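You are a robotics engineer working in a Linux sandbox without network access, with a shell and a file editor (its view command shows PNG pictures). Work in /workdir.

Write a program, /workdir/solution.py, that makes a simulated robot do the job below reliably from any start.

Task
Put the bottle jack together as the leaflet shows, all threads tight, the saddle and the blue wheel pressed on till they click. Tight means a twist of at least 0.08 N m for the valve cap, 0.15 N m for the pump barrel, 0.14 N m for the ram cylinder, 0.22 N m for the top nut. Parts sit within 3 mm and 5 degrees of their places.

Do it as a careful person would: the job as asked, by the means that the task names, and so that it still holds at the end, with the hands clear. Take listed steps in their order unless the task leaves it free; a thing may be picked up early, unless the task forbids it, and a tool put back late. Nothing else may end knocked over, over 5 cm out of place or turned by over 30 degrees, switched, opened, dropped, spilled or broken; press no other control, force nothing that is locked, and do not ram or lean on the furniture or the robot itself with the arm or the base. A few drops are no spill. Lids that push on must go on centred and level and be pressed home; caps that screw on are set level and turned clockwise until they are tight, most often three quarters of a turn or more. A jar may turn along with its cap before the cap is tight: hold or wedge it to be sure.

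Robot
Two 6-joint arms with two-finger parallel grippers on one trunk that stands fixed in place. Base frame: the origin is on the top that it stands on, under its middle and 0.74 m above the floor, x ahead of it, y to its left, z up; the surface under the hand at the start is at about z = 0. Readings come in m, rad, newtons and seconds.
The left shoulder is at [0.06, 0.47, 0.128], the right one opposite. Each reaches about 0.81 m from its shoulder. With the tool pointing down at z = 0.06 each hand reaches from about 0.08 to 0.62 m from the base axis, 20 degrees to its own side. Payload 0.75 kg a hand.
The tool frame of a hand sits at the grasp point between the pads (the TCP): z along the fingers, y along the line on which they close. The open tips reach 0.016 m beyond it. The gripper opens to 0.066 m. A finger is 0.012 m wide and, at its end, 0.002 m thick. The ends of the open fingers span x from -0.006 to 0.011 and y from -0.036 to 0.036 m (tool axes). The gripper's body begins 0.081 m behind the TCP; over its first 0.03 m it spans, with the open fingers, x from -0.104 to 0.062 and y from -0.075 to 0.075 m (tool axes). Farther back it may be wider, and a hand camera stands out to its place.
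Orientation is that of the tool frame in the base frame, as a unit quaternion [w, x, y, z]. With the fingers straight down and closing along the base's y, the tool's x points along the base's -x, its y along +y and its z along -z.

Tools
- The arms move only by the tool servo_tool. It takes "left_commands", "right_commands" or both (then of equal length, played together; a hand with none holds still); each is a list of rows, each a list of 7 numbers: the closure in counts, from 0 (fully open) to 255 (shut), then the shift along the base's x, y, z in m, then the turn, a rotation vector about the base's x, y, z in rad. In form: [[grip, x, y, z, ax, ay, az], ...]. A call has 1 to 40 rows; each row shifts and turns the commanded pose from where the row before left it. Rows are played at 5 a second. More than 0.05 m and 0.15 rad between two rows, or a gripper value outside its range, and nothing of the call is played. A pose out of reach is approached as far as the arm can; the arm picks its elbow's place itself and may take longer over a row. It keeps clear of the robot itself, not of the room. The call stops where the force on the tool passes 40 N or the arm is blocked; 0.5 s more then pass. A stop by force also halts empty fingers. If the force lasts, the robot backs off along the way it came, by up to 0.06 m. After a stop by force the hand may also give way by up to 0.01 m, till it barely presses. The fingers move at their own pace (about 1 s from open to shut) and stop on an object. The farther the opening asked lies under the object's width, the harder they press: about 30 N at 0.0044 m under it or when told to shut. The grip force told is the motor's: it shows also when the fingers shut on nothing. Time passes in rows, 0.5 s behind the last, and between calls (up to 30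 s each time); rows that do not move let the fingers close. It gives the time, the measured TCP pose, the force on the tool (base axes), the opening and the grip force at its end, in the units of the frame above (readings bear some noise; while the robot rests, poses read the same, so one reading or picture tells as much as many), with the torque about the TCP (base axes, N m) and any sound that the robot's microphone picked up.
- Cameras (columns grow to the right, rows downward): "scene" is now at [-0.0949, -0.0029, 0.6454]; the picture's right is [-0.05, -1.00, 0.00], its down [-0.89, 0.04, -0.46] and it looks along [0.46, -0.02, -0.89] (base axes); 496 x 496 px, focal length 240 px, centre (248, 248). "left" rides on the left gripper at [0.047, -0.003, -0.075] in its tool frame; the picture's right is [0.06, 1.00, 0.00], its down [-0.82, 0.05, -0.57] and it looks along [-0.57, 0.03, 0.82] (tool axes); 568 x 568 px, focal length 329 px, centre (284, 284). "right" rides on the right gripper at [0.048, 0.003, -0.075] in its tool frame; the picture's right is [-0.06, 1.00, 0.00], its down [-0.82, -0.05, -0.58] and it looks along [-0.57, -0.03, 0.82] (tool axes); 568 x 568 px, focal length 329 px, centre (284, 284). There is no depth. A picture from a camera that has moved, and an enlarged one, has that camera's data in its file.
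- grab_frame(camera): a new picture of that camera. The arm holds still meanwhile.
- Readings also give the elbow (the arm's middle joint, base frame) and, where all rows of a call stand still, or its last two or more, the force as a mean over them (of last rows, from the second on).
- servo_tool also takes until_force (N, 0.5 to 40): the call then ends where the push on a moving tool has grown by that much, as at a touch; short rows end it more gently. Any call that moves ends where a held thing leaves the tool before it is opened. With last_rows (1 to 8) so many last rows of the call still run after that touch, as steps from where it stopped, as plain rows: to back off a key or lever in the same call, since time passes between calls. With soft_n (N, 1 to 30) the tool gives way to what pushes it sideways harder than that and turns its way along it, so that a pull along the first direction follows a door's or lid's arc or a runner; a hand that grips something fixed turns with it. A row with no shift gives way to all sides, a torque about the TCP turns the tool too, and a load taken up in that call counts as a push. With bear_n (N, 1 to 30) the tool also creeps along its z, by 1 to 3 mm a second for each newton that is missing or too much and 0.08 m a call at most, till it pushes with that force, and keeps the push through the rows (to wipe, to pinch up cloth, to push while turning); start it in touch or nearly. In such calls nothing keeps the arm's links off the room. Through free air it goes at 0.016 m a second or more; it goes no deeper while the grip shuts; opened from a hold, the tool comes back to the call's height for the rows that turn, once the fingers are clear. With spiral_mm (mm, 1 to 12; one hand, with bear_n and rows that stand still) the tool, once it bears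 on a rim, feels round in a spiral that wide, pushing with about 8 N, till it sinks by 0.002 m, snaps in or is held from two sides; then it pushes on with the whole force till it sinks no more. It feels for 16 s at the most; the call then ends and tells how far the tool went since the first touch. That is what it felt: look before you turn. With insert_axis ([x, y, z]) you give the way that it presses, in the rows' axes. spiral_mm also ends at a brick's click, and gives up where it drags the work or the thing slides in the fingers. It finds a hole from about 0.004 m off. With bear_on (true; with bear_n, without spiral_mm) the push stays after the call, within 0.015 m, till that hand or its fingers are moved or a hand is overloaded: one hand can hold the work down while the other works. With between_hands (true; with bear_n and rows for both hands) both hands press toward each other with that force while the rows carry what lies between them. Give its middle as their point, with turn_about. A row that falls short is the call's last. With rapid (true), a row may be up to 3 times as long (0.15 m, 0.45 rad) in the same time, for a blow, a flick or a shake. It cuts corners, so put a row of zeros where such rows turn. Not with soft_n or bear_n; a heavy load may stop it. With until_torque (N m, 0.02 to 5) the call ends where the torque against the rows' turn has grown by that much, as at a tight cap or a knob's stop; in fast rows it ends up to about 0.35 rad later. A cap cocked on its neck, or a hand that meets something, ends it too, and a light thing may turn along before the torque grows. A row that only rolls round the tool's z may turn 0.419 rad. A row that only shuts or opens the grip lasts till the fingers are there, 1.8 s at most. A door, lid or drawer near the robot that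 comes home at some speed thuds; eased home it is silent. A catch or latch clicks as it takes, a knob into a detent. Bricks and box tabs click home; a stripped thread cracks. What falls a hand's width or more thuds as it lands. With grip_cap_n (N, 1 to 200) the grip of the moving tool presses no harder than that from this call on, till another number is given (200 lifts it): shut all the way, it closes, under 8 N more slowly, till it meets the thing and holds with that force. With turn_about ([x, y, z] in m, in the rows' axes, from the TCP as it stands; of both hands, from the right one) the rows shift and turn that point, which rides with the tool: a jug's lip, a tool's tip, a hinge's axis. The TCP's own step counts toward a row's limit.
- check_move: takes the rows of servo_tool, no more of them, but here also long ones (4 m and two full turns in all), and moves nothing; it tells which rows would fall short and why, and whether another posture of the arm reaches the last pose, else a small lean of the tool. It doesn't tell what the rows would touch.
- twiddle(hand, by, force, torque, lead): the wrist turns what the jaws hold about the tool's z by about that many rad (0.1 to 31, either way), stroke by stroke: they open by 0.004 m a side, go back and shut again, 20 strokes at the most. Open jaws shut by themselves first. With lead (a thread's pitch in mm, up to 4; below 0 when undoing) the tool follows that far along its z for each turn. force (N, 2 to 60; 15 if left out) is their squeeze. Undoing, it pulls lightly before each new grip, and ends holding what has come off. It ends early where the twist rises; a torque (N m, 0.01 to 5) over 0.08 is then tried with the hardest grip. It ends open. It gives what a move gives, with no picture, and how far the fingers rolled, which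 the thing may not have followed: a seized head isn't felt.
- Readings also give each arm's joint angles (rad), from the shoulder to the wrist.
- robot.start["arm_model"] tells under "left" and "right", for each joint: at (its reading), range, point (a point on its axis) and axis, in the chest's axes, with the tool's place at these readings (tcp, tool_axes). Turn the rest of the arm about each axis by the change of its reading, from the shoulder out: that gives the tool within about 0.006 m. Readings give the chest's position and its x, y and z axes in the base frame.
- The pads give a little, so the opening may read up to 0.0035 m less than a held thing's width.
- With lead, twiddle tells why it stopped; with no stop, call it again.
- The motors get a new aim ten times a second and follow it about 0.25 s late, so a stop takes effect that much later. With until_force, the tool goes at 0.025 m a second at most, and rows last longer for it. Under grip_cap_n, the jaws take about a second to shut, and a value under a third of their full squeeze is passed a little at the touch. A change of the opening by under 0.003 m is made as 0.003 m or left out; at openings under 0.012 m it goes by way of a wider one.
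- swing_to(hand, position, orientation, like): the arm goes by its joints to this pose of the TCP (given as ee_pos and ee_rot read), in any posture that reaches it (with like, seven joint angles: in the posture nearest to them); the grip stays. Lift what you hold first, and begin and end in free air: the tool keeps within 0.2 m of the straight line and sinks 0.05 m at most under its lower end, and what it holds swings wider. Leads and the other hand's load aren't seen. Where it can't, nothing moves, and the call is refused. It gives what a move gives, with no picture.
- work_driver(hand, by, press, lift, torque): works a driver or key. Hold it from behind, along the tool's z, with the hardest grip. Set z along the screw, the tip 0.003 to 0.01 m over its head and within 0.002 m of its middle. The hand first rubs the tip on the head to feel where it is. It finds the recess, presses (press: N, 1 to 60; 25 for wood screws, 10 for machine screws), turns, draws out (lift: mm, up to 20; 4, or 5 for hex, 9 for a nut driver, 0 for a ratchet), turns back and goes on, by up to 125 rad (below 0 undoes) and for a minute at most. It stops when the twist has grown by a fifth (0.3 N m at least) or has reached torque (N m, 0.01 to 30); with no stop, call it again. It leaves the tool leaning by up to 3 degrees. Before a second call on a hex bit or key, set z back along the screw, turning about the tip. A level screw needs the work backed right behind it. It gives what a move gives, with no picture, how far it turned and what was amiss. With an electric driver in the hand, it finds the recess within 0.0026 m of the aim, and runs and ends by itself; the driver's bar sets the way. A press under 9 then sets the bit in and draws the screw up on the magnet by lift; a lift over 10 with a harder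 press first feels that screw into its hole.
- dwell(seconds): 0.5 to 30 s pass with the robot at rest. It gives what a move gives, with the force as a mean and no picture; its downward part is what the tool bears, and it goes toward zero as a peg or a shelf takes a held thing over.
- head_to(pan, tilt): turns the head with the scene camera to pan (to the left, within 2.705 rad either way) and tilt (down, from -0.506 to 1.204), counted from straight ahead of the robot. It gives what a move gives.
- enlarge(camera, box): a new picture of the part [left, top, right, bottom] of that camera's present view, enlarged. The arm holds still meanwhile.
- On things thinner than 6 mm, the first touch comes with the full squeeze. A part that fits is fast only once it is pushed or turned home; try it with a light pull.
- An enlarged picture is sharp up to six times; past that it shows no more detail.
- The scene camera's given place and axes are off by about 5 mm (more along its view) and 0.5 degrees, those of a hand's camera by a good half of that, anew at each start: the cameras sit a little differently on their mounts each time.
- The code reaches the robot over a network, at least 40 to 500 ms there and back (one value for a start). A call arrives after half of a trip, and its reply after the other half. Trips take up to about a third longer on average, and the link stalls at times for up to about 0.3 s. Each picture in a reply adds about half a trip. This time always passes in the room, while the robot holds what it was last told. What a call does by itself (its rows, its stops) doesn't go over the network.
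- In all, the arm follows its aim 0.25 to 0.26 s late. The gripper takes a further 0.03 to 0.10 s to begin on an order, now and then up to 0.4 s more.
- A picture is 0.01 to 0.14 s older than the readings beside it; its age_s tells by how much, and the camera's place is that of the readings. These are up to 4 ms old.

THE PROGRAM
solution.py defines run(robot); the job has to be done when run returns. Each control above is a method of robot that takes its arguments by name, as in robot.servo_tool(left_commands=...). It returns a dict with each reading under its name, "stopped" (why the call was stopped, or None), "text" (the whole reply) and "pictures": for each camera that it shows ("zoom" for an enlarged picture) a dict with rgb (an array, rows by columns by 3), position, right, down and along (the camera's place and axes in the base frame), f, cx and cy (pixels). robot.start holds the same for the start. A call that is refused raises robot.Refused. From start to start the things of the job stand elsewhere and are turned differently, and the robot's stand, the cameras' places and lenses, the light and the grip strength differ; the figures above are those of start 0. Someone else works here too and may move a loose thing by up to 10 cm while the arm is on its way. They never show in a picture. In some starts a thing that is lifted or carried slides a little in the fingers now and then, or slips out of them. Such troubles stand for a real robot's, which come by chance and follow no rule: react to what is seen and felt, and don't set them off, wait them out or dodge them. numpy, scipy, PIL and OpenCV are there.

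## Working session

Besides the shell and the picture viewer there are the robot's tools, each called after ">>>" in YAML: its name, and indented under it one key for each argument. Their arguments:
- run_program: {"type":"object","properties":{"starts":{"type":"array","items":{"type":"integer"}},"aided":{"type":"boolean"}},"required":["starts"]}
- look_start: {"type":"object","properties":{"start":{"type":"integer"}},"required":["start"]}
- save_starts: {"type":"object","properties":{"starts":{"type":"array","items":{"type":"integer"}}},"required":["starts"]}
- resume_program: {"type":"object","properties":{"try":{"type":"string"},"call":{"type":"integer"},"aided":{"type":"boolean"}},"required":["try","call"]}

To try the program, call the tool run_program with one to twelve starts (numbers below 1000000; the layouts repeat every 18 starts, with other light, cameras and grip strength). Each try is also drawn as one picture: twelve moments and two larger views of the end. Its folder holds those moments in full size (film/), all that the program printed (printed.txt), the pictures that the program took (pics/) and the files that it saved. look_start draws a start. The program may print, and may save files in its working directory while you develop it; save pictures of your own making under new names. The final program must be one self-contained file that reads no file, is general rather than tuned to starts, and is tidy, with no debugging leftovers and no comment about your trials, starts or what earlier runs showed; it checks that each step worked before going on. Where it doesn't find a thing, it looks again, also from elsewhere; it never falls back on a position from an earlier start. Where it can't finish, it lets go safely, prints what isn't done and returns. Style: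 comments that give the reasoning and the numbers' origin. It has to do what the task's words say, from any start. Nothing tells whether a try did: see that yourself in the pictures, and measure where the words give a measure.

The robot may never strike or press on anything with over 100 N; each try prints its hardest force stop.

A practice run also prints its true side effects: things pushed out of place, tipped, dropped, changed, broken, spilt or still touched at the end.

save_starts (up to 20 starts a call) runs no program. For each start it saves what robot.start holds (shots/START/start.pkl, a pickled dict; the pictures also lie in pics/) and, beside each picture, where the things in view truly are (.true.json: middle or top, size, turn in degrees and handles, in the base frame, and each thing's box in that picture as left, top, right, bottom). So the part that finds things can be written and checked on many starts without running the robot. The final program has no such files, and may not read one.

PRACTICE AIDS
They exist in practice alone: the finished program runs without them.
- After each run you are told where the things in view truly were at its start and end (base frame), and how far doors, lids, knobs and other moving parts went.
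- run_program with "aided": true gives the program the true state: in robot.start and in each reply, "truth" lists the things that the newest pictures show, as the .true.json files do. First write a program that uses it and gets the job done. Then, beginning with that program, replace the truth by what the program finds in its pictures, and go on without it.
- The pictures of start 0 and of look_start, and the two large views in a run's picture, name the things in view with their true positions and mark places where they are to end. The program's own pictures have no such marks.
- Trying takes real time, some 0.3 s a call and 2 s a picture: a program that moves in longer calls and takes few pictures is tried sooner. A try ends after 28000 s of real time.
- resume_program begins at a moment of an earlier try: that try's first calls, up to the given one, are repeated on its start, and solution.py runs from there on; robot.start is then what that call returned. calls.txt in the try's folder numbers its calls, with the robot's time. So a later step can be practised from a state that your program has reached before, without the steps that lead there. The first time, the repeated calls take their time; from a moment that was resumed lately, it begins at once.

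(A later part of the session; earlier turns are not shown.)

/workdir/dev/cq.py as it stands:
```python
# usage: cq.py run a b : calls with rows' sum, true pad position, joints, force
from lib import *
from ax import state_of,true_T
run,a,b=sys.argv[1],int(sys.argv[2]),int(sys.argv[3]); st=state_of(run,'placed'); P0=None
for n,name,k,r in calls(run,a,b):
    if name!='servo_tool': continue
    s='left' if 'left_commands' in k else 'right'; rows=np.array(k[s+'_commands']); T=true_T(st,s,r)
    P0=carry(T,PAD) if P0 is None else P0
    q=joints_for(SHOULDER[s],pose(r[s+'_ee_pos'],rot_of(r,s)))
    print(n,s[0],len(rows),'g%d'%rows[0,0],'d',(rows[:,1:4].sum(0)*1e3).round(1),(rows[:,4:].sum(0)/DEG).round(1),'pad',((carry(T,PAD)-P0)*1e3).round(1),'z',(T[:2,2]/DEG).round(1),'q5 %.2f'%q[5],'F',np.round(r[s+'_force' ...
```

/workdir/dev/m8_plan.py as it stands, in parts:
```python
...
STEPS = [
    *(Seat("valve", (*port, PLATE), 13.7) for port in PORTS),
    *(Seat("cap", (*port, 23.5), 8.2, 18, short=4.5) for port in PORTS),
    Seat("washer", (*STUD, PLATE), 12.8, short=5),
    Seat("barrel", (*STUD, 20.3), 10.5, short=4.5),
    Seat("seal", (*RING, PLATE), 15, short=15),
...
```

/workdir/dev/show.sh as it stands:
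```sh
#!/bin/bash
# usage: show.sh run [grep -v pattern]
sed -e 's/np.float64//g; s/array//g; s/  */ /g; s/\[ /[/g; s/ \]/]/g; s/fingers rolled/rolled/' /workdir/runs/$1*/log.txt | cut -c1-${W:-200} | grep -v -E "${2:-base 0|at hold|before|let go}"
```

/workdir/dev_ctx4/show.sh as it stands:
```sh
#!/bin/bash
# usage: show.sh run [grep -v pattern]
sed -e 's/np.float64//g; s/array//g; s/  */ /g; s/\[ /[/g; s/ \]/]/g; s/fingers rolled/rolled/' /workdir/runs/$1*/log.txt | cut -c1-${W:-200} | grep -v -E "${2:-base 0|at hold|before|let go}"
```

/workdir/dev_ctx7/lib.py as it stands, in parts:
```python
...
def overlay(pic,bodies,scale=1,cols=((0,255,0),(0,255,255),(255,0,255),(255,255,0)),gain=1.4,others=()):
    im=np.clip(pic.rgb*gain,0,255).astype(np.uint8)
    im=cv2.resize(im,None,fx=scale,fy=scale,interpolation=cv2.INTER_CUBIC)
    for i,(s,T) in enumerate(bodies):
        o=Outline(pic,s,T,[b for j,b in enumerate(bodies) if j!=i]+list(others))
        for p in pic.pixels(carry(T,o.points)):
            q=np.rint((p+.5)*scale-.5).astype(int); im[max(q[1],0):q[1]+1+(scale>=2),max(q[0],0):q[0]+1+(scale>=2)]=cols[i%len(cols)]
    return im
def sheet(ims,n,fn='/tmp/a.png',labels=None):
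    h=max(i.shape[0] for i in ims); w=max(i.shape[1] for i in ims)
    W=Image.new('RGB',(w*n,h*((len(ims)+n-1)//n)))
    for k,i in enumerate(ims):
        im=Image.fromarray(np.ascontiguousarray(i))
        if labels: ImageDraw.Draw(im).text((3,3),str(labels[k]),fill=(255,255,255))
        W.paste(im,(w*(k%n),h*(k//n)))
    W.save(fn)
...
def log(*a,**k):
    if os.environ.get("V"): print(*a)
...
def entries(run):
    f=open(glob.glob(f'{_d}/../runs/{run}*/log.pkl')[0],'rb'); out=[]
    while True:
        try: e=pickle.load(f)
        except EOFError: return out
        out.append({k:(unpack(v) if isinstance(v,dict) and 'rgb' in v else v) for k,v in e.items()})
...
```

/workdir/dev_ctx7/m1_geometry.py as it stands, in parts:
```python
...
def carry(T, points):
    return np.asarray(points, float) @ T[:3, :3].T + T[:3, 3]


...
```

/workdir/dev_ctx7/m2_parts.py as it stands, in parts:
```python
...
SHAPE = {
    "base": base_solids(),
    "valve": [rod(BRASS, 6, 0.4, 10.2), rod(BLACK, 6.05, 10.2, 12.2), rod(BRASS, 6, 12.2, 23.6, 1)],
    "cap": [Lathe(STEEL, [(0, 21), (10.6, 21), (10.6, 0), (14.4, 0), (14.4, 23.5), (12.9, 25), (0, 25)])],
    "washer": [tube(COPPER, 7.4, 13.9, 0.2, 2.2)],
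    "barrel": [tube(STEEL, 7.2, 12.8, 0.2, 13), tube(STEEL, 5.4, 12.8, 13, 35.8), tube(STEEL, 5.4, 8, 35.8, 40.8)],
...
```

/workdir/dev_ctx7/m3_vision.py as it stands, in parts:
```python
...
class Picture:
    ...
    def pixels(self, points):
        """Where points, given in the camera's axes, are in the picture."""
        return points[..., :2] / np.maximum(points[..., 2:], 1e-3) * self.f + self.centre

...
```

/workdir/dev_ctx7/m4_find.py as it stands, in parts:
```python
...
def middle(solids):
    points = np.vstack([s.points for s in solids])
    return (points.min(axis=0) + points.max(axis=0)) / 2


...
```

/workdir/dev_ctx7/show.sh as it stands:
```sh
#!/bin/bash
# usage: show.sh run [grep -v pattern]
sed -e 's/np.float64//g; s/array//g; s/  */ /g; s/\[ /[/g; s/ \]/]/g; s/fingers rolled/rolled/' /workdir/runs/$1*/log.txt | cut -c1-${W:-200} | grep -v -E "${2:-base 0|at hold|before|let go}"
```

View /tmp/a.png

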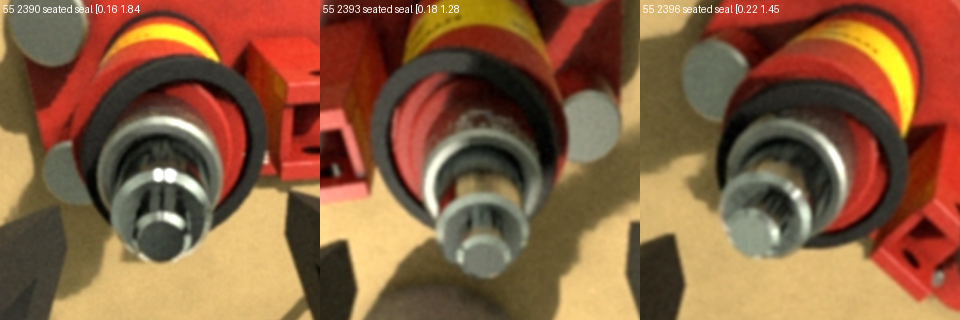

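```bash
cd /workdir/dev; export OMP_NUM_THREADS=1; cat > /tmp/t.py <<'E'
from lib import *
ims=[];lab=[];S=215;R=0.045
for run in ['042_start53','043_start54','043_start55','043_start58','043_start60','043_start62','043_start63','043_start70']:
    E=entries(run)
    for i,e in enumerate(E):
        if e['text'].startswith('reach over seal'):
            b=next(x for x in E[i:] if x['text'].startswith('base '))
            p=next((x for x in E[i:] if x['text'].startswith('pressed')),{'text':''})
            seat=STEPS[len(STEPS)-b['n']]; pic=b['pic']; T=b['Tc']@seat.T
            m=carry(T,middle(SHAPE['seal'])); r=R*pic.f/m[2]; k=3
            im=overlay(pic,[],scale=k,gain=1.6)
            q=(pic.pixels(m[None])[0]+.5)*k
            M=np.array([[1,0,-q[0]+r*k],[0,1,-q[1]+r*k]])*S/(2*r*k)
            ims.append(cv2.warpAffine(im,M,(S,S))); lab.append('%s %d %s'%(run[-2:],b['call'],p['text'][:13]))
sheet(ims,6,labels=lab)
E
python3 - < /tmp/t.py
```

```text
Traceback (most recent call last):
  File "<stdin>", line 15, in <module>
  File "/workdir/dev/lib.py", line 16, in sheet
    h=max(i.shape[0] for i in ims); w=max(i.shape[1] for i in ims)
ValueError: max() iterable argument is empty
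```

View /tmp/a.png

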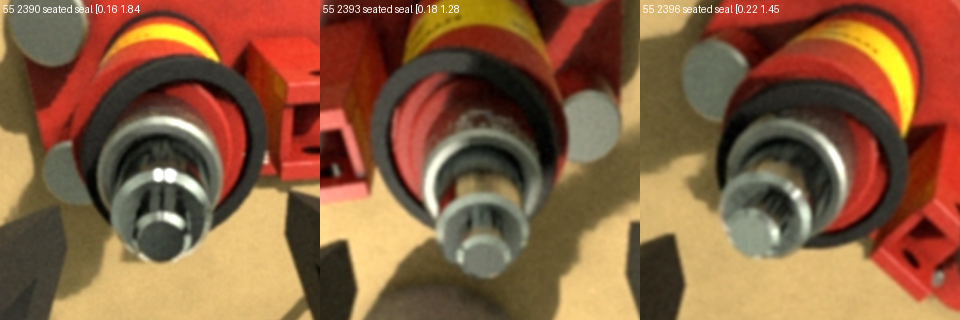

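```bash
cd /workdir/dev; export OMP_NUM_THREADS=1; cat > landed.py <<'E'
"""usage: landed.py run run ... -> the seals as they lay before the press"""
from lib import *
import re,glob
ims=[];lab=[];S=215;R=0.045
for run in sys.argv[1:]:
    E=entries(run); L=open(glob.glob('/workdir/runs/'+run+'*/log.txt')[0]).read().split('\n')
    for i,l in enumerate(L):
        if 'reach over seal' in l:
            call=int(l[1:l.index(']')])
            b=next((x for x in E if x['call']>=call and x['text'].startswith('base ') and 'Tc' in x),None)
            p=next((x for x in L[i:] if '] pressed' in x),'] ').split('] ')[1]
            if b is None: continue
            seat=STEPS[len(STEPS)-b['n']]; pic=b['pic']; T=b['Tc']@seat.T
            m=carry(T,middle(SHAPE['seal'])); r=R*pic.f/m[2]; k=3
            im=overlay(pic,[],scale=k,gain=1.6)
            q=(pic.pixels(m[None])[0]+.5)*k
            M=np.array([[1,0,-q[0]+r*k],[0,1,-q[1]+r*k]])*S/(2*r*k)
            ims.append(cv2.warpAffine(im,M,(S,S))); lab.append('%s %d %s'%(run[-2:],b['call'],p[:13]))
sheet(ims,6,labels=lab)
E
python3 landed.py 042_start53 043_start54 043_start55 043_start58 043_start60 043_start62 043_start63 043_start70
```

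```text
(no output)
```

View /tmp/a.png

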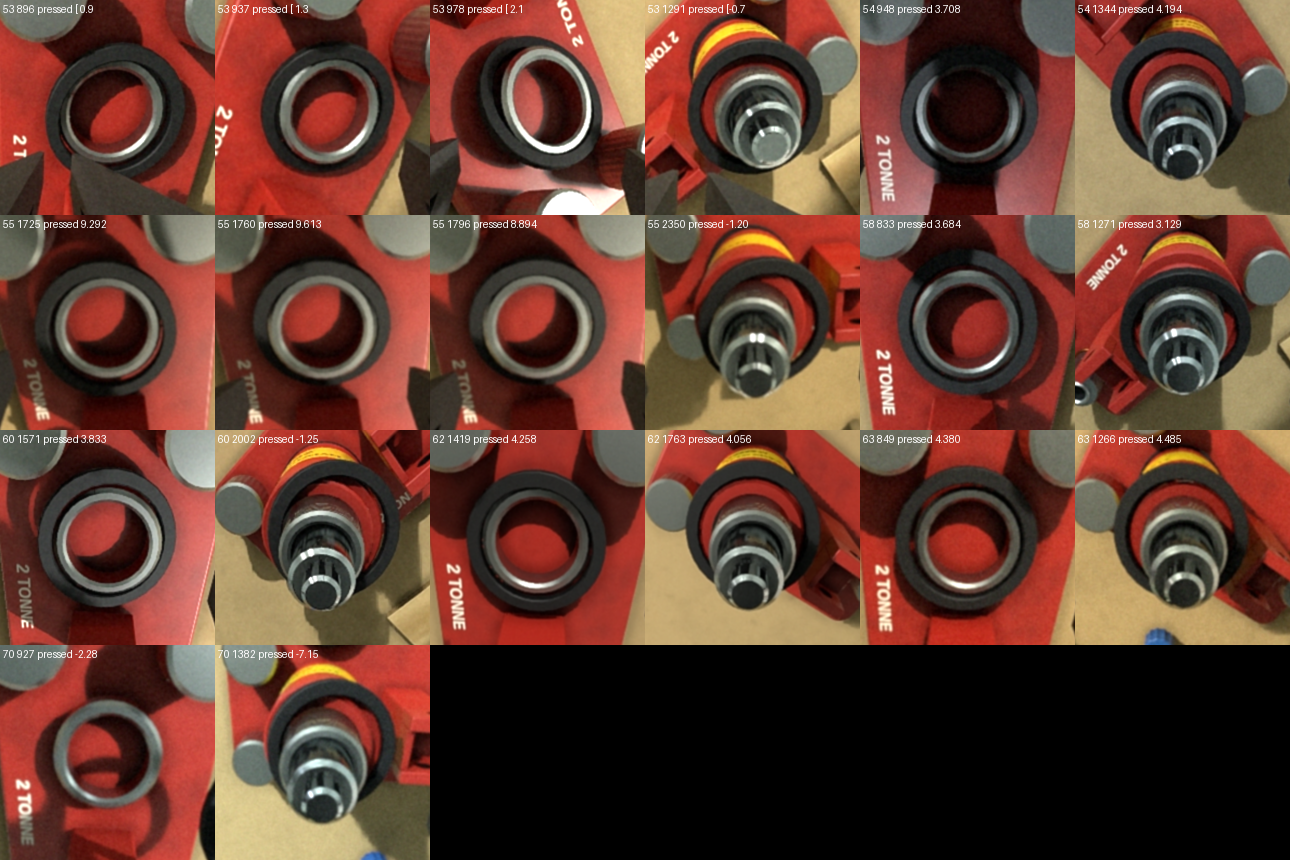

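```bash
cd /workdir/dev; export OMP_NUM_THREADS=1; W=130 ./show.sh 043_start55 "at hold|before|gripped|advance|trim" | awk '/saved 5 /{p=1} /saved 6 /{p=0} p' | awk '!/press \[/ || NR%2' | head -60; python3 cq.py 043_start55 1726 1752 | cut -c1-170
```

```text
[1686] saved 5 wall 4647 cpu 115 clock 2311
[1686] plan seal 0.685 left tilts [0, 0] to [188.18 -52.2 18.] cam [-0.97 0.26] hold (4, 0.0, 24.6)
[1690] refind seal 0.907 [2.59 -0.33 0.] 4.551
[1703] load seal 4.600 ((0.32), ([0.96, 0.23, 0.21, -0.01, 0.01, 0.07])) ((0.75), ([1.56, 0.74, 1.77, 0.05, -2.39, 0.05]))
[1703] base 0.555 [0.01 -0.44 -0.04 0.15 -0.18 0.19]
[1710] load seal 4.600 ((0.69), ([-0.07, -0. , 0.16, -0.01, -0.02, -0.01])) ((0.72), ([-0.13, -0.09, 0.41, 0.07, -0.52, -0.01]))
[1710] base 0.534 [0.24 -0.14 0.16 0.12 -0.22 -0.03]
[1717] let go [165.11 -43.5 47.42] [-0.5 2.78 0.48]
[1720] reach over seal 0.110 right [-1. -0.]
[1725] base 0.630 [0.18 0.07 -0.51 0.04 -0.02 -0.13]
[1740] press [-1.22 -0.02 16.06] [1.3 3.4 2.5]
[1742] press [-0.84 0.87 14.87] [-0.1 0.6 3.5]
[1744] press [-0.95 0.77 13.19] [-2.1 -5.2 7.9]
[1746] press [-0.64 1.16 12.38] [0. -0.6 17.5]
[1748] press [-0.94 1.24 10.97] [-2.1 -4.5 15.4]
[1750] press [-0.84 1.64 9.48] [-2.4 -0.7 18.4]
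[1752] press [-0.84 1.64 9.29] [-1.1 -0.1 22.7]
[1755] pressed 9.292
[1755] let go [187.67 -47.21 43.99] [-1.1 0.1 7.3]
[1760] base 0.585 [-0.15 0.08 -0.6 0.08 0.01 0.03]
[1760] seated seal [0.32 1.17] [0.55 6.35]
[1760] reach over seal 0.110 right [-1. -0.]
[1764] base 0.579 [-0.13 0.02 -0.45 0.08 -0.01 0.03]
[1780] press [-0.19 -0.64 15.69] [0.7 3.5 0.9]
[1782] press [0.09 0.76 14.2] [0.5 2.5 2.1]
[1784] press [-0.58 -0.79 10.49] [-1. -3.7 7.6]
[1786] press [-0.4 -0.3 10.] [0.2 -3.5 17.9]
[1788] press [-0.3 -0.18 9.91] [-2.1 -6.9 20.7]
[1791] pressed 9.613
[1791] let go [188.37 -49.32 44.31] [1.1 1.6 6.3]
[1796] base 0.578 [0.24 -0.1 -0.53 0.06 -0.02 -0.02]
[1796] seated seal [0.33 1.13] [0.62 6.49]
[1796] reach over seal 0.110 right [-1. -0.]
[1800] base 0.571 [0.02 0.01 -0.43 0.09 0. -0.02]
[1815] press [-1.26 0.3 16.56] [0.4 -0.4 -0.3]
[1817] press [-0.77 0.88 13.98] [0.4 2.9 1.9]
[1819] press [-0.36 0.34 9.5] [0.2 0.5 8.2]
[1821] press [-0.46 0.34 9.41] [-1.6 -6.1 10.2]
[1823] press [-0.46 0.34 9.31] [-2. -7.4 15.5]
[1825] press [-0.45 0.44 9.1] [-3. -9.6 20.3]
[1827] press [-0.55 0.44 9.] [-2.7 -10.4 25.2]
[1829] pressed 8.894
[1829] let go [188.16 -48.43 43.6] [1.5 3.9 9.]
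[1834] base 0.584 [-0.11 -0.25 -0.37 0.08 -0.03 0.03]
[1834] seated seal [0.4 1.24] [0.61 5.99]
1726 r 4 g0 d [  5.5  -1.8 -46. ] [-0.   0.1  0. ] pad [0. 0. 0.] z [ 0.1 -0.4] q5 -0.46 F [-0.  1.  2.] w 65.8 
1727 r 1 g0 d [-1.7  5.5  2.6] [0.7 0.  0.3] pad [-1.1  0.9 -1.7] z [-0.2 -0.4] q5 -0.47 F [-2. -5. -1.] w 65.8 
1728 r 1 g0 d [0.2 2.3 5.6] [ 0.7 -0.3 -0. ] pad [-1.9  1.8 -1.7] z [-0.1 -0.3] q5 -0.47 F [-1. -3. -1.] w 65.8 
1729 r 1 g0 d [1.  0.8 1.7] [ 0.2 -0.  -0. ] pad [-1.3  3.8 -0.2] z [-0. -0.] q5 -0.46 F [-2. -3. -2.] w 65.8 
1730 r 1 g50 d [0. 0. 0.] [0. 0. 0.] pad [-0.8  4.1  0.1] z [-0.   0.2] q5 -0.47 F [ 1. -0. -2.] w 52.8 
1731 r 1 g15 d [0. 0. 0.] [0. 0. 0.] pad [-0.9  3.8  0.4] z [-0. -0.] q5 -0.47 F [-1. -3. -2.] w 61.9 
1732 r 2 g15 d [-0.6 -0.4 22.8] [ 0.2 -0.   0.1] pad [-1.   3.1 15.8] z [-0.1 -0.4] q5 -0.47 F [ 0.  0. -3.] w 61.9 
1733 r 1 g69 d [0. 0. 0.] [0. 0. 0.] pad [-1.3  3.4 16.3] z [-0.3 -0.2] q5 -0.47 F [ 0.  0. -4.] w 47.9 
1734 r 1 g69 d [-0.6 -2.7 -4.8] [-0.3 -0.2  0.2] pad [-0.2  4.2 16.6] z [ 0.  -0.2] q5 -0.47 F [ 3.  6. -0.] w 47.9 
1735 r 1 g69 d [-0.5 -0.4 -0.1] [ 0.1  0.1 -0.3] pad [-0.2  4.  15.8] z [0.1 0.1] q5 -0.47 F [ 2.  8. -0.] w 47.9 
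1736 r 1 g69 d [0.  0.9 0.7] [-0.1  0.1 -0.2] pad [-1.4  3.9 15.8] z [ 0.1 -0.1] q5 -0.46 F [ 1.  3. -2.] w 47.9 
1737 r 1 g69 d [ 0.5 -0.   0. ] [0.1 0.1 0.2] pad [-1.7  3.8 15.9] z [ 0.  -0.2] q5 -0.46 F [ 1.  3. -2.] w 47.9 
1738 r 1 g69 d [-0.2 -0.  -0.1] [0.1 0.  0.3] pad [-1.7  3.8 16. ] z [ 0.  -0.2] q5 -0.46 F [ 1.  6. -2.] w 47.9 
1739 r 1 g69 d [-0.2 -0.  -0.2] [ 0.   0.1 -0.1] pad [-1.7  3.8 16.2] z [ 0.  -0.2] q5 -0.46 F [ 1.  5. -1.] w 47.9 
1740 r 1 g69 d [ -0.9  -2.  -11.2] [-0.9  0.3 -0. ] pad [-2.8  3.8 14.1] z [-0.2  0.1] q5 -0.47 F [1. 3. 2.] w 47.9 
1741 r 1 g69 d [ 1.   1.3 -2.1] [ 0.1 -0.2 -0.2] pad [-2.7  4.3 13.9] z [-0.   0.3] q5 -0.46 F [0. 1. 2.] w 47.9 
1742 r 1 g69 d [ 0.1  0.2 -1.4] [-0.2  0.1  0.1] pad [-2.4  4.8 12.9] z [-0.1  0.4] q5 -0.47 F [-0.  1.  4.] w 47.9 
1743 r 1 g69 d [-0.3 -1.2 -2.9] [-0.3 -0.   0. ] pad [-2.5  4.7 11.4] z [0.  0.6] q5 -0.47 F [-0.  1.  6.] w 47.9 
1744 r 1 g69 d [ 0.5  0.8 -1.2] [-0.2  0.1 -0.2] pad [-2.5  4.7 11.2] z [0.  0.6] q5 -0.47 F [-2. -5.  8.] w 47.9 
1745 r 1 g69 d [-0.3 -1.  -2.8] [-0.5  0.2 -0.2] pad [-2.2  5.  10.7] z [-0.   0.3] q5 -0.47 F [-2. -5. 12.] w 47.9 
1746 r 1 g69 d [-0.9 -2.6 -4.3] [-0.4  0.1  0.1] pad [-2.2  5.  10.4] z [-0.   0.3] q5 -0.47 F [ 0. -1. 18.] w 47.9 
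1747 r 1 g69 d [-0.  -0.1 -1.3] [-0.1  0.  -0. ] pad [-2.4  5.1  9.4] z [0.  0.6] q5 -0.46 F [-1. -2. 16.] w 48.3 
1748 r 1 g69 d [ 0.5  1.3 -0.3] [-0.   0.   0.1] pad [-2.5  5.1  9. ] z [-0.2  0.3] q5 -0.47 F [-2. -4. 15.] w 48.3 
1749 r 1 g69 d [-0.2 -2.  -3.4] [-0.3 -0.1  0. ] pad [-2.3  5.2  8.9] z [-0.   0.3] q5 -0.46 F [-1. -0. 18.] w 48.3 
1750 r 1 g69 d [-0.  -0.5 -1.5] [-0.1  0.1  0. ] pad [-2.4  5.5  7.5] z [-0.   0.3] q5 -0.46 F [-2. -1. 18.] w 48.6 
1751 r 1 g69 d [ 0.1 -0.5 -1.5] [-0.  0.  0.] pad [-2.4  5.5  7.4] z [0.1 0.4] q5 -0.46 F [-0.  1. 23.] w 48.6 
1752 r 1 g69 d [ 0.1 -0.9 -1.2] [-0.3  0.1  0.1] pad [-2.4  5.5  7.3] z [0.1 0.4] q5 -0.46 F [-1. -0. 23.] w 48.6 
```

```bash
cd /workdir/dev; export OMP_NUM_THREADS=1; W=150 ./show.sh 043_start70 "at hold|before|press \[|stroke" | awk '/saved 5 /{p=1} /saved 7 /{p=0} p' | head -70; grep -h -E "plan seal|let go" /workdir/runs/043_start*/log.txt | grep -A1 "plan seal" | sed -e 's/np.float64//g; s/array//g; s/  */ /g' | grep -E "plan seal" | cut -c1-140
```

```text
[890] saved 5 wall 3093 cpu 148 clock 1407
[890] plan seal 0.489 left tilts [0, 0] to [194.9 27.7 18.] cam [-1. 0.] hold (4, 0.0, -24.6)
[893] refind seal 0.928 [0.69 1.09 0.] 3.796
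[899] gripped 3.400 [-0.47 0.72 0.26 0.33 -2.06 -1.83]
[905] load seal 3.400 ((0.24), ([0.5 , -0.08, 0.23, 0.02, 0.01, -0.04])) ((0.68), ([2.4 , -0.25, 0.59, -0.21, -1.3 , -0.12]))
[905] base 0.599 [-0.62 -0.14 -1.05 0.18 -0.07 0.27]
[906] advance left 40.1 side [-0.02 2.59 0.] tilt [-0.72 -0.14 -0.17] F [2.6 -6.7 -0.7] w 3.4 
[907] advance left 35.4 side [-0.86 0.31 0.] tilt [-0.09 0.23 -0.] F [-0.1 0.1 2.5] w 3.4 
[908] advance left 33.0 side [-0.4 0.5 0.] tilt [0.06 0.03 0.02] F [-0.1 -0.6 2.2] w 3.4 
[909] advance left 31.1 side [0.51 -0.98 0.] tilt [0.42 -0.01 0.04] F [1.3 -0.7 2.5] w 3.4 
[910] advance left 28.3 side [0.05 -0.51 0.] tilt [0.18 0.06 -0.06] F [-0.4 0.8 1.2] w 3.4 
[911] advance left 27.4 side [-0.47 -0.44 0.] tilt [0.01 0.27 0.05] F [0.3 -2.4 1.5] w 3.4 
[913] load seal 3.400 ((0.66), ([0.16, 0.03, -0.06, -0.02, 0.01, -0.01])) ((0.67), ([0.17, -0.02, -0.03, -0.15, 0.19, -0.01]))
[913] base 0.567 [0.37 0.17 -1.08 0.2 -0.11 -0.05]
[914] advance left 24.1 side [-0.43 0.27 0.] tilt [0.05 0.1 0.08] F [0.1 -0.4 1.9] w 3.4 
[915] advance left 21.9 side [-0.23 0.12 0.] tilt [-0.06 0.08 0.08] F [-0.2 0.2 2.1] w 3.4 
[916] advance left 19.7 side [-0.04 -0.72 0.] tilt [0.16 0.13 0.11] F [0.1 -0.3 2.4] w 3.4 
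[917] advance left 18.4 side [0.16 -0.5 0.] tilt [0.16 0.14 0.11] F [-0.1 0.3 2.] w 3.4 
[918] advance left 16.0 side [-0.42 0.2 0.] tilt [0.06 0.12 -0.12] F [0.5 -3.2 0.8] w 3.4 
[920] let go [207.98 6.72 46.84] [-1.41 4.27 0.25]
[923] reach over seal 0.148 left [-1. -0.]
[927] base 0.653 [-0.01 -0.22 -0.45 0.04 -0.11 -0.08]
[963] pressed -2.282
[963] let go [196.82 28.15 32.43] [1.6 -6.3 6.9]
[968] base 0.640 [-0.1 -0.1 -0.53 0.04 -0.17 -0.07]
[968] seated seal [0.18 -0.17] [0.18 -0.17]
[971] base 0.562 [0.32 -0.21 -0.87 0.03 -0.08 0.1]
[971] seated seal [0.24 -1.24] [0.24 -1.24]
[974] base 0.670 [0.1 0.77 -0.62 0.02 -0.24 -0.11]
[974] seated seal [0.35 -2.42] [0.35 -2.42]
[974] saved 6 wall 3305 cpu 153 clock 1504
[974] plan cylinder 1.526 left tilts [45, 45] to [125. 200. 0.] cam [-0.45 0.55] hold (62, 0.7853981633974483, 0)
[977] refind cylinder 0.912 [0.08 -0.48 0.] -0.057
[985] gripped 30.800 [-0.31 0.95 -0.66 -4.45 -4.61 5.23]
[988] travel left True 1 49
[991] load cylinder 30.800 ((0.4), ([0.84, 0.12, 0.76, -0.04, 0.24, -0.04])) ((0.52), ([-0.16, -0.06, 2.55, -0.19, -0.05, -0.19]))
[995] put left -0.1 side [0.15 -0.91 0.] tilt [0.24 -0.51 0.22] F [0.7 -1.01 -1.88] w 30.8 stops so far: 1, the hardest at 41 N
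[996] let go [134.26 194.41 69.32] [0.24 -0.3 1.01]
[999] plan cylinder 0.007 left tilts [0, 0] to [194.87 27.95 18.] cam [0.26 0.97] hold (100, 0.0, 0)
[1002] refind cylinder 0.946 [-0.82 0.48 -0.] 2.383
[1010] gripped 31.600 [1.45 0.24 0.78 0.02 3.85 -0.72]
[1013] travel left True 1 55
[1016] load cylinder 31.600 ((0.64), ([0.69, 0.07, 0.81, -0.43, -0.3 , -0.])) ((0.71), ([0.52, -0.1 , 1.19, -0.72, -0.2 , 0.]))
[1016] base 0.537 [0.21 0.1 -0.38 0.17 -0.23 0.04]
[1017] advance left 22.8 side [1.57 1.03 0.] tilt [0.06 0.44 -0.01] F [3.2 -10.1 -2.7] w 31.6 
[1019] load cylinder 31.600 ((0.7), ([-0.01, -0.12, 0.18, -0.29, 0.03, -0.])) ((0.7), ([-0.12, -0.17, 0.31, -0.38, 0.08, 0.]))
[1019] base 0.556 [0.08 0.1 -0.39 0.17 -0.18 -0.03]
[1020] advance left 19.1 side [0.63 1.67 0.] tilt [0.16 0.26 0.02] F [2.7 -10.2 -2.] w 31.6 
[1021] advance left 12.3 side [0.96 1.54 0.] tilt [0.01 0.09 0.] F [2.2 -8.6 -2.] w 31.6 
[1022] trim left 12.4 side [1.26 0.22 0.] tilt [0.03 -0.23 0.01] F [0.5 0.7 -4.2] w 31.6 
[1023] trim left 12.5 side [1.16 0.32 0.] tilt [0.03 -0.23 0.01] F [0.3 -0.6 -3.4] w 31.6 
[1024] trim left 13.3 side [0.31 1.57 0.] tilt [0.1 0.01 -0.] F [-0.8 4.2 -6.1] w 31.6 
[1025] trim left 14.4 side [-0.07 0.64 0.] tilt [-0.07 -0.01 -0.01] F [-1.4 5.3 -5.5] w 31.6 
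[1026] advance left 12.4 side [-0.02 -0.5 0.] tilt [0.03 -0.24 -0.07] F [0.7 -2.6 -1.5] w 31.6 
[1027] advance left 10.4 side [-0.22 -0.38 0.] tilt [0.03 -0.24 -0.05] F [1.7 -2.8 -0.4] w 31.6 
[1028] advance left 10.3 side [0.04 -0.53 0.] tilt [-0.05 -0.33 -0.05] F [0. 0.9 -1.8] w 31.6 
[1029] advance left 10.1 side [-0.41 0.43 0.] tilt [0.02 -0.08 -0.05] F [-1.7 7.6 -4.5] w 31.6 
[1030] bear left -0.5 side [0.07 -1.17 0.] tilt [0.05 -0.41 -0.05] F [-0.24 1.65 -0.26] w 31.6 stops so far: 1, the hardest at 41 N
[1031] bear left -0.5 side [0.07 -1.17 0.] tilt [0.05 -0.41 -0.05] F [0.3 0.44 2.56] w 31.6 stops so far: 1, the hardest at 41 N
[1036] travel left True 1 48
[1039] load cylinder 31.600 ((0.69), ([-0.38, 0.02, 0.25, -0.01, -0.11, 0.])) ((0.69), ([-0.56, 0.02, 0.47, -0.02, -0.04, -0.]))
[1045] put left -0.3 side [-0.12 -0.55 0.] tilt [-0.02 -0.12 0.09] F [0.21 -0.4 -1.19] w 31.6 stops so far: 1, the hardest at 41 N
[1046] let go [200.53 223.83 110.04] [0.09 0.12 0.9]
[1049] plan cylinder 1.535 left tilts [45, 45] to [59.34 240.66 15.6] cam [-0.29 0.64] hold (62, -2.356194490192345, 0)
[1052] refind cylinder 0.875 [0.15 -1.06 -0.] -3.466
[1057] gripped 31.600 [-0.39 -0.1 0.29 1.55 1.58 1.78]
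[1060] travel left True 1 78
[1063] load cylinder 31.600 ((0.67), ([0.32, -0.1 , 0.44, -0.13, 0.19, -0.13])) ((0.68), ([0.32, -0.07, 0.49, -0.18, 0.19, -0.18]))
[1066] put left -0.8 side [-0.73 -1.59 0.] tilt [0.09 -0.13 0.25] F [-0.68 1.26 -0.68] w 31.6 stops so far: 1, the hardest at 41 N
[1067] let go [98.59 198.89 23.99] [-0.47 0.24 1.21]
[908] plan seal 0.519 left tilts [0, 0] to [214.7 26.84 18. ] cam [-1. 0.] hold (4, 0.0, 24.6)
[1306] plan seal 0.539 left tilts [0, 0] to [213.35 27.13 109. ] cam [ 0.26 -0.97] hold (4, 0.0, -24.6)
[1686] plan seal 0.685 left tilts [0, 0] to [188.18 -52.2 18. ] cam [-0.97 0.26] hold (4, 0.0, 24.6)
[2308] plan seal 0.763 left tilts [0, 0] to [183.39 -47.16 109. ] cam [0. 1.] hold (4, 0.0, 24.6)
[792] plan seal 0.506 left tilts [0, 0] to [331.31 91.56 18. ] cam [-0.97 -0.26] hold (4, 0.0, 24.6)
[1235] plan seal 0.537 left tilts [0, 0] to [327.03 95.97 109. ] cam [-0.71 -0.71] hold (4, 0.0, 24.6)
[1533] plan seal 0.506 left tilts [0, 0] to [314.4 114.73 18. ] cam [-1. -0.] hold (4, 0.0, -24.6)
[1961] plan seal 0.543 left tilts [0, 0] to [306.25 116.72 109. ] cam [0.5 0.87] hold (4, 0.0, 24.6)
[1380] plan seal 0.461 left tilts [0, 0] to [205.71 192.22 18. ] cam [-1. 0.] hold (4, 0.0, 24.6)
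[1725] plan seal 0.551 left tilts [0, 0] to [205.31 194.47 109. ] cam [-0.71 0.71] hold (4, 0.0, 24.6)
[810] plan seal 0.532 left tilts [0, 0] to [190.91 31.76 18. ] cam [-1. 0.] hold (4, 0.0, -24.6)
[814] plan seal 0.483 left tilts [0, 0] to [190.91 31.76 18. ] cam [-1. 0.] hold (4, 0.0, -24.6)
[1226] plan seal 0.607 left tilts [0, 0] to [190.02 34.89 109. ] cam [0.26 0.97] hold (4, 0.0, -24.6)
[890] plan seal 0.489 left tilts [0, 0] to [194.9 27.7 18. ] cam [-1. 0.] hold (4, 0.0, -24.6)
[1345] plan seal 0.534 left tilts [0, 0] to [183.22 36.07 109. ] cam [0. 1.] hold (4, 0.0, 24.6)
```

```bash
cd /workdir/dev; export OMP_NUM_THREADS=1; W=140 ./show.sh 043_start67 "at hold|before|press \[|stroke|advance|trim" | awk '/saved 3 /{p=1} p' | head -90
```

```text
[395] saved 3 wall 1372 cpu 106 clock 656
[395] plan washer 0.971 left tilts [15, 15] to [349.84 61.54 18.] cam [0.93 -0.25] hold (1.5, -0.2617993877991494, 0)
[398] refind washer 0.985 [-4.05 -0.82 -0.] 0.184
[409] gripped 26.700 [0.38 0.57 0.25 -0.79 1.67 -2.14]
[415] load washer 26.700 ((0.74), ([0.26, -0.69, 0.43, 0.01, 0.06, 0.])) ((0.73), ([0. , -0.76, 0.92, -0.02, -0.1 , 0.01]))
[415] base 0.563 [-0.19 0.56 -0.15 -0.26 -0.01 0.19]
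[423] load washer 26.700 ((0.7), ([-0.11, -0.11, 0.11, 0. , 0.04, -0.])) ((0.71), ([-0.59, -0.01, 1.09, -0.04, -0.68, 0.01]))
[423] base 0.538 [-0.35 -0.08 -0.33 -0.26 0.03 -0.15]
[431] bear left 13.3 side [1.74 -1.47 0.] tilt [0.36 0.53 -0.19] F [-0.76 0.93 3.16] w 26.7 
[432] bear left 13.3 side [1.74 -1.57 0.] tilt [0.36 0.53 -0.2] F [-1.67 2.32 4.12] w 26.7 
[433] circle left 9.3 side [0.91 -0.51 0.] tilt [0.22 0.36 -0.16] F [-0.1 -0.7 3.3] w 26.7 
[434] bear left 9.3 side [0.91 -0.51 0.] tilt [0.22 0.36 -0.16] F [-3.01 4.2 4.04] w 26.7 
[435] circle left 8.6 side [0.73 -0.73 0.] tilt [0.29 0.45 -0.16] F [-3.6 4.4 -1.2] w 26.7 
[436] bear left 8.5 side [0.82 -0.83 0.] tilt [0.29 0.45 -0.16] F [-1.4 2.05 3.65] w 26.7 
[437] circle left 8.8 side [0.63 -0.83 0.] tilt [0.29 0.45 -0.16] F [-2.6 4.4 -2.2] w 26.7 
[438] bear left 8.4 side [0.9 -1.45 0.] tilt [0.21 0.52 -0.15] F [-1.44 2.01 3.21] w 26.7 
[439] circle left 10.3 side [0.93 -0.74 0.] tilt [0.31 0.44 -0.01] F [-4.5 7.2 -1.] w 26.7 
[440] bear left 8.6 side [1.1 -1.88 0.] tilt [0.21 0.68 0.01] F [-1.39 2.01 3.54] w 26.7 
[441] bear left 8.6 side [1.1 -1.78 0.] tilt [0.21 0.68 0.01] F [-1.32 2.14 4.19] w 26.7 
[441] TROUBLE the washer does not go in
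[441] saved trouble441 wall 1562 cpu 109 clock 724
[454] refresh True []
[454] stock []
[457] measure base 0.686 [0.48 0.32 0.22 -0.11 -0.19 0.08]
[460] load washer 26.700 ((0.39), ([-0.16, 0.01, -0.05, -0. , -0.01, -0.])) ((0.72), ([-0.35, -0.16, 0.48, 0.02, -32.48, 0.]))
[460] base 0.521 [-0.06 -0.23 -0.22 -0.34 -0.14 -0.03]
[466] load washer 26.700 ((0.65), ([0.09, 0.08, -0.22, -0.01, -0.02, -0.])) ((0.7), ([0.77, -0.07, -1.97, 0.02, -1.92, 0.01]))
[466] base 0.624 [-1.2 0.44 -0.47 -0.17 -0.06 -0.3]
[478] bear left 15.9 side [-0.75 -1.58 0.] tilt [-0.17 0.18 0.05] F [-9.33 -3.72 4.45] w 27.0 
[479] circle left 13.1 side [5.31 3.27 0.] tilt [0.28 -0.03 -0.2] F [-7.4 -2.3 4.3] w 26.7 
[480] bear left 13.1 side [5.31 3.27 0.] tilt [0.28 -0.03 -0.2] F [-7.51 -2.63 4.06] w 26.7 
[481] circle left 13.0 side [5.31 3.27 0.] tilt [0.28 -0.03 -0.2] F [-7.3 -3.1 4.2] w 26.7 
[482] bear left 13.0 side [5.31 3.27 0.] tilt [0.28 -0.03 -0.2] F [-7.16 -3.23 4.14] w 26.7 
[483] circle left 12.8 side [6.32 3.05 0.] tilt [0.37 0.07 -0.28] F [-5.9 -5. 1.7] w 26.7 
[484] bear left 12.8 side [6.32 3.05 0.] tilt [0.37 0.07 -0.28] F [-6.36 -3.71 5.2] w 26.7 
[485] circle left 12.1 side [7.63 3.39 0.] tilt [0.57 0.34 -0.23] F [-6.8 -2.8 0.7] w 26.7 
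[486] bear left 12.1 side [7.63 3.39 0.] tilt [0.57 0.34 -0.23] F [-7.47 -2.14 4.94] w 27.0 
[486] TROUBLE the washer does not go in
[486] saved trouble486 wall 1795 cpu 112 clock 788
[499] refresh True []
[499] stock []
[499] TROUBLE there is no place to set the washer down
[499] saved trouble499 wall 1838 cpu 114 clock 797
[507] refresh True []
[507] stock []
[510] measure base 0.682 [1.23 13.82 -0.29 -0.42 -0.54 4.07]
[513] load washer 26.700 ((0.64), ([-0.38, 0.23, 0.04, -0. , 0.02, -0.])) ((0.65), ([-0.52, 0.25, 0.26, -0.02, 1.16, -0.01]))
[513] base 0.622 [-0.43 0.86 -0.52 -0.07 -0.08 -0.19]
[520] load washer 26.700 ((0.69), ([-0.12, 0.02, 0.06, -0.01, 0.01, -0.])) ((0.66), ([-0.23, 0.02, 0.31, -0.05, 1.2 , -0.02]))
[520] base 0.233 [-1.12 0.58 -0. -0.04 0.02 0.49]
[520] TROUBLE the base is not where it was
[520] saved trouble520 wall 1912 cpu 116 clock 817
[530] refresh True []
[530] stock []
[530] TROUBLE there is no place to set the washer down
[530] saved trouble530 wall 1946 cpu 119 clock 824
[538] refresh True []
[538] stock []
[541] measure base 0.664 [-12.62 -16.47 -0.31 -0.43 0. -3.68]
[544] load washer 26.000 ((0.52), ([-0.08, -0.2 , 0.04, 0. , 0. , 0.])) ((0.7), ([-1.06, -0.12, 2.69, -0.01, -25.59, 0.]))
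[544] base 0.565 [-0.31 0.42 -0.28 -0.07 -0.17 -0.07]
[548] load washer 26.000 ((0.67), ([0.11, 0.06, 0.52, -0. , -0.01, 0.])) ((0.65), ([-0.38, 0.11, 1.24, 0.02, 0.92, 0.02]))
[548] base 0.260 [-0.39 -0.56 -0.59 -0.07 -0.02 0.88]
[548] TROUBLE the base is not where it was
[548] saved trouble548 wall 2022 cpu 121 clock 843
```

```bash
cd /workdir/dev; export OMP_NUM_THREADS=1; for r in 042_start53 042_start46 042_start49 042_start38 043_start54 043_start55 043_start58 043_start60 043_start62 043_start63 043_start67 043_start70; do echo == $r; W=100 ./show.sh $r "at hold|before|gripped|base |refind|load" | awk '/plan washer/{p=1} /saved 4 |TROUBLE/{if(p)exit} p' | awk '/plan/{print; next} /advance|trim/{last=$0; next} {if(last)print last; last=""; print}' | grep -v "let go" | head -7; done
```

```text
== 042_start53
[384] plan washer 0.798 left tilts [0, 0] to [347.86 7. 18.] cam [1. -0.] hold (1.5, 0.0, 0)
[417] advance left 10.2 side [0.59 2.21 0.] tilt [-0. -0.23 -0.02] F [-0.5 -0.8 1.5] w 26.3 
[418] bear left 3.5 side [1.05 1.62 0.] tilt [0.16 -0.06 -0.2] F [0.45 -0.93 6.59] w 26.3 
[419] bear left 3.5 side [1.05 1.62 0.] tilt [0.16 -0.06 -0.2] F [0.99 -1.47 5.86] w 26.3 
[426] seated washer 0.647 [-0.26 0.22 2.16 -0.11 -0.08 -1.79]
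[426] saved 4
[426] plan barrel 1.435 right tilts [45, 45] to [200. -225. 0.] cam [0.68 -0.21] hold (32, 0.7853981
== 042_start46
[404] plan washer 0.681 left tilts [15, 15] to [339.03 118.79 18.] cam [0.93 0.25] hold (1.5, -0.261
[438] advance left 9.4 side [1.08 -0.55 0.] tilt [-0.24 0.06 0.09] F [2.8 -1.3 2.9] w 26.9 
[439] bear left 6.2 side [0.89 -0.42 0.] tilt [-0.24 0.07 0.09] F [2.66 -2.26 5.42] w 26.9 stops so 
[440] bear left 6.2 side [0.89 -0.42 0.] tilt [-0.24 0.07 0.09] F [2.5 -1.87 6.6] w 26.9 stops so fa
[447] seated washer 0.602 [-0.02 -0.03 1.12 0.02 -0.12 0.13]
[447] saved 4
[447] plan barrel 1.387 left tilts [45, 45] to [100. 275. 0.] cam [0.16 0.69] hold (32, 0.7853981633
== 042_start49
[465] plan washer 0.741 left tilts [15, 15] to [349.57 79.29 18.] cam [0.93 0.25] hold (1.5, -0.2617
[499] advance left 8.4 side [1.73 -1.09 0.] tilt [-0.34 0.56 -0.02] F [1.5 -1.4 1.6] w 26.3 
[500] bear left 5.6 side [1.66 -1.18 0.] tilt [-0.36 0.68 -0.25] F [0.52 -0.55 7.61] w 26.3 
[501] bear left 5.7 side [1.66 -1.18 0.] tilt [-0.36 0.68 -0.25] F [-0.5 0.74 6.42] w 26.3 
[508] seated washer 0.453 [-0.05 0.02 1.14 -0.02 0.03 -0.06]
[508] saved 4
[508] plan barrel 0.524 right tilts [15, 15] to [200. -104.5 12.6] cam [0.59 -0.77] hold (32, 1.8325
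== 042_start38
[465] plan washer 0.732 left tilts [0, 0] to [296.25 4.57 18.] cam [1. -0.] hold (1.5, 0.0, 0)
[468] plan washer 0.737 left tilts [0, 0] to [296.25 4.57 18.] cam [1. -0.] hold (1.5, 0.0, 0)
[498] advance left 11.9 side [0.49 -0.72 0.] tilt [-0.36 0.21 0.43] F [0.6 -3.7 5.8] w 26.6 
[499] bear left 11.2 side [0.28 -0.85 0.] tilt [-0.47 0.23 0.43] F [0.24 -1.48 5.34] w 26.3 
[500] bear left 10.9 side [0.18 -0.83 0.] tilt [-0.36 0.21 0.43] F [0.05 -1.05 6.29] w 26.3 
[501] spiral left 8.2 side [0.25 -1.21 0.] tilt [-1.06 0.82 0.88] F [-0.7 -0.81 9.61] w 25.8 the lef
[502] bear left 8.2 side [0.25 -1.2 0.] tilt [-1.06 0.82 0.77] F [-0.05 -2.87 6.88] w 25.8 
== 043_start54
[505] plan washer 0.684 left tilts [15, 15] to [140.7 85.02 18.] cam [0.93 0.25] hold (1.5, -0.26179
[536] trim left 13.5 side [-1.64 0.33 0.] tilt [0.3 0.19 0.03] F [0.1 1.2 -0.1] w 26.8 
[537] bear left 12.3 side [-1.71 -0.5 0.] tilt [0.55 0.28 0.01] F [-0.53 0.37 4.28] w 26.8 stops so 
[538] bear left 12.3 side [-1.68 -0.52 0.] tilt [0.54 0.15 0.03] F [-0.47 -0.5 4.67] w 26.8 stops so
[539] circle left 12.2 side [-1.56 -0. 0.] tilt [0.13 0.34 0.31] F [-1.1 2.3 3.5] w 26.8 stops so fa
[540] bear left 12.2 side [-1.46 -0. 0.] tilt [0.13 0.34 0.31] F [-0.28 1.9 4.23] w 26.8 stops so fa
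[541] circle left 6.6 side [0.39 0.7 0.] tilt [-0.01 0.38 0.1] F [-0.2 0.9 2.1] w 26.8 stops so far:
== 043_start55
[394] plan washer 0.605 left tilts [15, 15] to [186.99 41.77 18.] cam [0.93 0.25] hold (1.5, -0.2617
[423] trim left 14.1 side [-0.05 0.1 0.] tilt [-0.02 0.05 0.] F [-0.1 1.3 1.2] w 26.6 
[424] bear left 12.4 side [0.47 -2.1 0.] tilt [-0.06 -0.62 -0.05] F [0.36 0.28 3.25] w 26.6 
[425] bear left 12.0 side [0.46 -1.81 0.] tilt [-0.05 -0.62 -0.05] F [0.5 0.52 4.1] w 26.6 
[426] circle left 5.7 side [-0.61 -0.62 0.] tilt [-0.08 -0.14 0.09] F [0.1 1.2 3.] w 26.6 
[427] bear left 5.7 side [-0.61 -0.62 0.] tilt [-0.08 -0.14 0.09] F [-0.51 1.35 4.67] w 26.6 
[434] seated washer [0.64 0.72] [0.64 0.72]
== 043_start58
[440] plan washer 0.782 left tilts [0, 0] to [334.85 -1.65 18.] cam [1. -0.] hold (1.5, 0.0, 0)
[473] trim left 13.8 side [0.27 -0.05 0.] tilt [-0.01 0. -0.3] F [3. -5.3 1.5] w 26.1 
[474] bear left 5.3 side [1.09 1.05 0.] tilt [0.06 0.24 -0.6] F [3.48 -4.66 1.95] w 26.1 
[475] bear left 3.8 side [1.32 0.83 0.] tilt [0.13 0.32 -0.77] F [2.47 -3.52 5.87] w 26.1 
[476] bear left 3.9 side [1.32 0.83 0.] tilt [0.13 0.32 -0.77] F [1.39 -1.41 4.61] w 26.1 
[483] seated washer [0.6 0.6] [0.6 0.6]
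== 043_start60
[503] plan washer 0.613 left tilts [15, 15] to [320.07 204.33 18.] cam [0.93 0.25] hold (1.5, -0.261
[529] trim left 14.6 side [-0.93 -0.27 0.] tilt [0.17 -0.08 -0.05] F [-0.7 0.9 1.3] w 26.2 
[530] bear left 12.9 side [0.51 -1.19 0.] tilt [-0.19 -0.39 -0.08] F [-0.03 0.08 4.84] w 26.2 stops 
[531] bear left 12.9 side [0.51 -1.19 0.] tilt [-0.19 -0.39 -0.08] F [0.32 -0.72 4.85] w 26.2 stops 
[532] circle left 12.9 side [0.51 -1.19 0.] tilt [-0.19 -0.39 -0.08] F [0. -0.8 5.5] w 26.2 stops so
[533] bear left 12.9 side [0.46 -1.09 0.] tilt [-0.03 -0.38 -0.1] F [0.18 -0.76 4.65] w 26.2 stops s
[534] circle left 12.9 side [0.35 -0.99 0.] tilt [-0. -0.38 0.05] F [0.5 0. 5.2] w 26.2 stops so far
== 043_start62
[350] plan washer 0.650 left tilts [15, 15] to [286.93 150.11 18.] cam [0.93 0.25] hold (1.5, -0.261
[376] trim left 14.8 side [-0.85 -0.27 0.] tilt [0.05 -0.14 -0.06] F [-1.3 2.9 0.4] w 26.1 
[377] bear left 11.2 side [0.61 -1.62 0.] tilt [-0.15 0.11 -0.04] F [-0.56 0.9 1.81] w 26.1 
[378] bear left 4.6 side [0.62 -1.6 0.] tilt [-0.02 0.1 0.04] F [0.24 -0.48 2.56] w 26.1 
[379] bear left 4.6 side [0.62 -1.6 0.] tilt [-0.02 0.1 0.04] F [0.05 -0.28 4.55] w 26.1 
[386] seated washer [0.48 0.59] [0.48 0.59]
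== 043_start63
[461] plan washer 0.736 left tilts [0, 0] to [270.02 -9.91 18.] cam [1. -0.] hold (1.5, 0.0, 0)
[464] plan washer 0.746 left tilts [0, 0] to [270.02 -9.91 18.] cam [1. -0.] hold (1.5, 0.0, 0)
[500] trim left 15.1 side [0.09 -0.55 0.] tilt [-0.19 0.12 -0.06] F [0.9 -2.9 0.3] w 26.0 
[501] bear left 13.6 side [0.25 -1.09 0.] tilt [-0.36 0.4 -0.11] F [0.68 -2.01 4.15] w 26.0 
[502] bear left 13.6 side [0.25 -0.99 0.] tilt [-0.36 0.4 -0.11] F [0.38 -1.43 4.26] w 26.0 
[503] circle left 13.9 side [0.15 -0.59 0.] tilt [-0.36 0.4 -0.11] F [-1.2 2.5 0.] w 26.0 
[504] bear left 13.9 side [0.25 -0.59 0.] tilt [-0.36 0.4 -0.11] F [-1.16 2.62 3.88] w 26.0 
== 043_start67
[395] plan washer 0.971 left tilts [15, 15] to [349.84 61.54 18.] cam [0.93 -0.25] hold (1.5, -0.261
[430] trim left 14.2 side [0.36 0.76 0.] tilt [0.01 -0.08 -0.18] F [-2.7 3.7 -0.2] w 26.7 
[431] bear left 13.3 side [1.74 -1.47 0.] tilt [0.36 0.53 -0.19] F [-0.76 0.93 3.16] w 26.7 
[432] bear left 13.3 side [1.74 -1.57 0.] tilt [0.36 0.53 -0.2] F [-1.67 2.32 4.12] w 26.7 
[433] circle left 9.3 side [0.91 -0.51 0.] tilt [0.22 0.36 -0.16] F [-0.1 -0.7 3.3] w 26.7 
[434] bear left 9.3 side [0.91 -0.51 0.] tilt [0.22 0.36 -0.16] F [-3.01 4.2 4.04] w 26.7 
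[435] circle left 8.6 side [0.73 -0.73 0.] tilt [0.29 0.45 -0.16] F [-3.6 4.4 -1.2] w 26.7 
== 043_start70
[514] plan washer 0.625 left tilts [15, 15] to [281.24 55.17 18.] cam [0.93 0.25] hold (1.5, -0.2617
[539] advance left 14.9 side [0.11 0.21 0.] tilt [0.04 -0.01 0.19] F [-1. 1.9 1.4] w 26.9 
[540] bear left 12.1 side [1.36 -0.51 0.] tilt [-0.12 -0.06 -0.14] F [-0.68 1.38 3.65] w 26.9 stops 
[541] bear left 11.8 side [1.56 -0.28 0.] tilt [-0.01 -0.02 -0.15] F [-0.54 1.59 4.26] w 26.9 stops 
[542] circle left 4.6 side [1.45 -0.13 0.] tilt [0.04 -0.15 -0.12] F [0.3 0.4 5.1] w 26.9 stops so f
[543] bear left 4.6 side [1.45 -0.13 0.] tilt [0.04 -0.15 -0.12] F [-0.97 2.15 4.36] w 26.9 stops so
[550] seated washer [0.52 0.42] [0.52 0.42]
```

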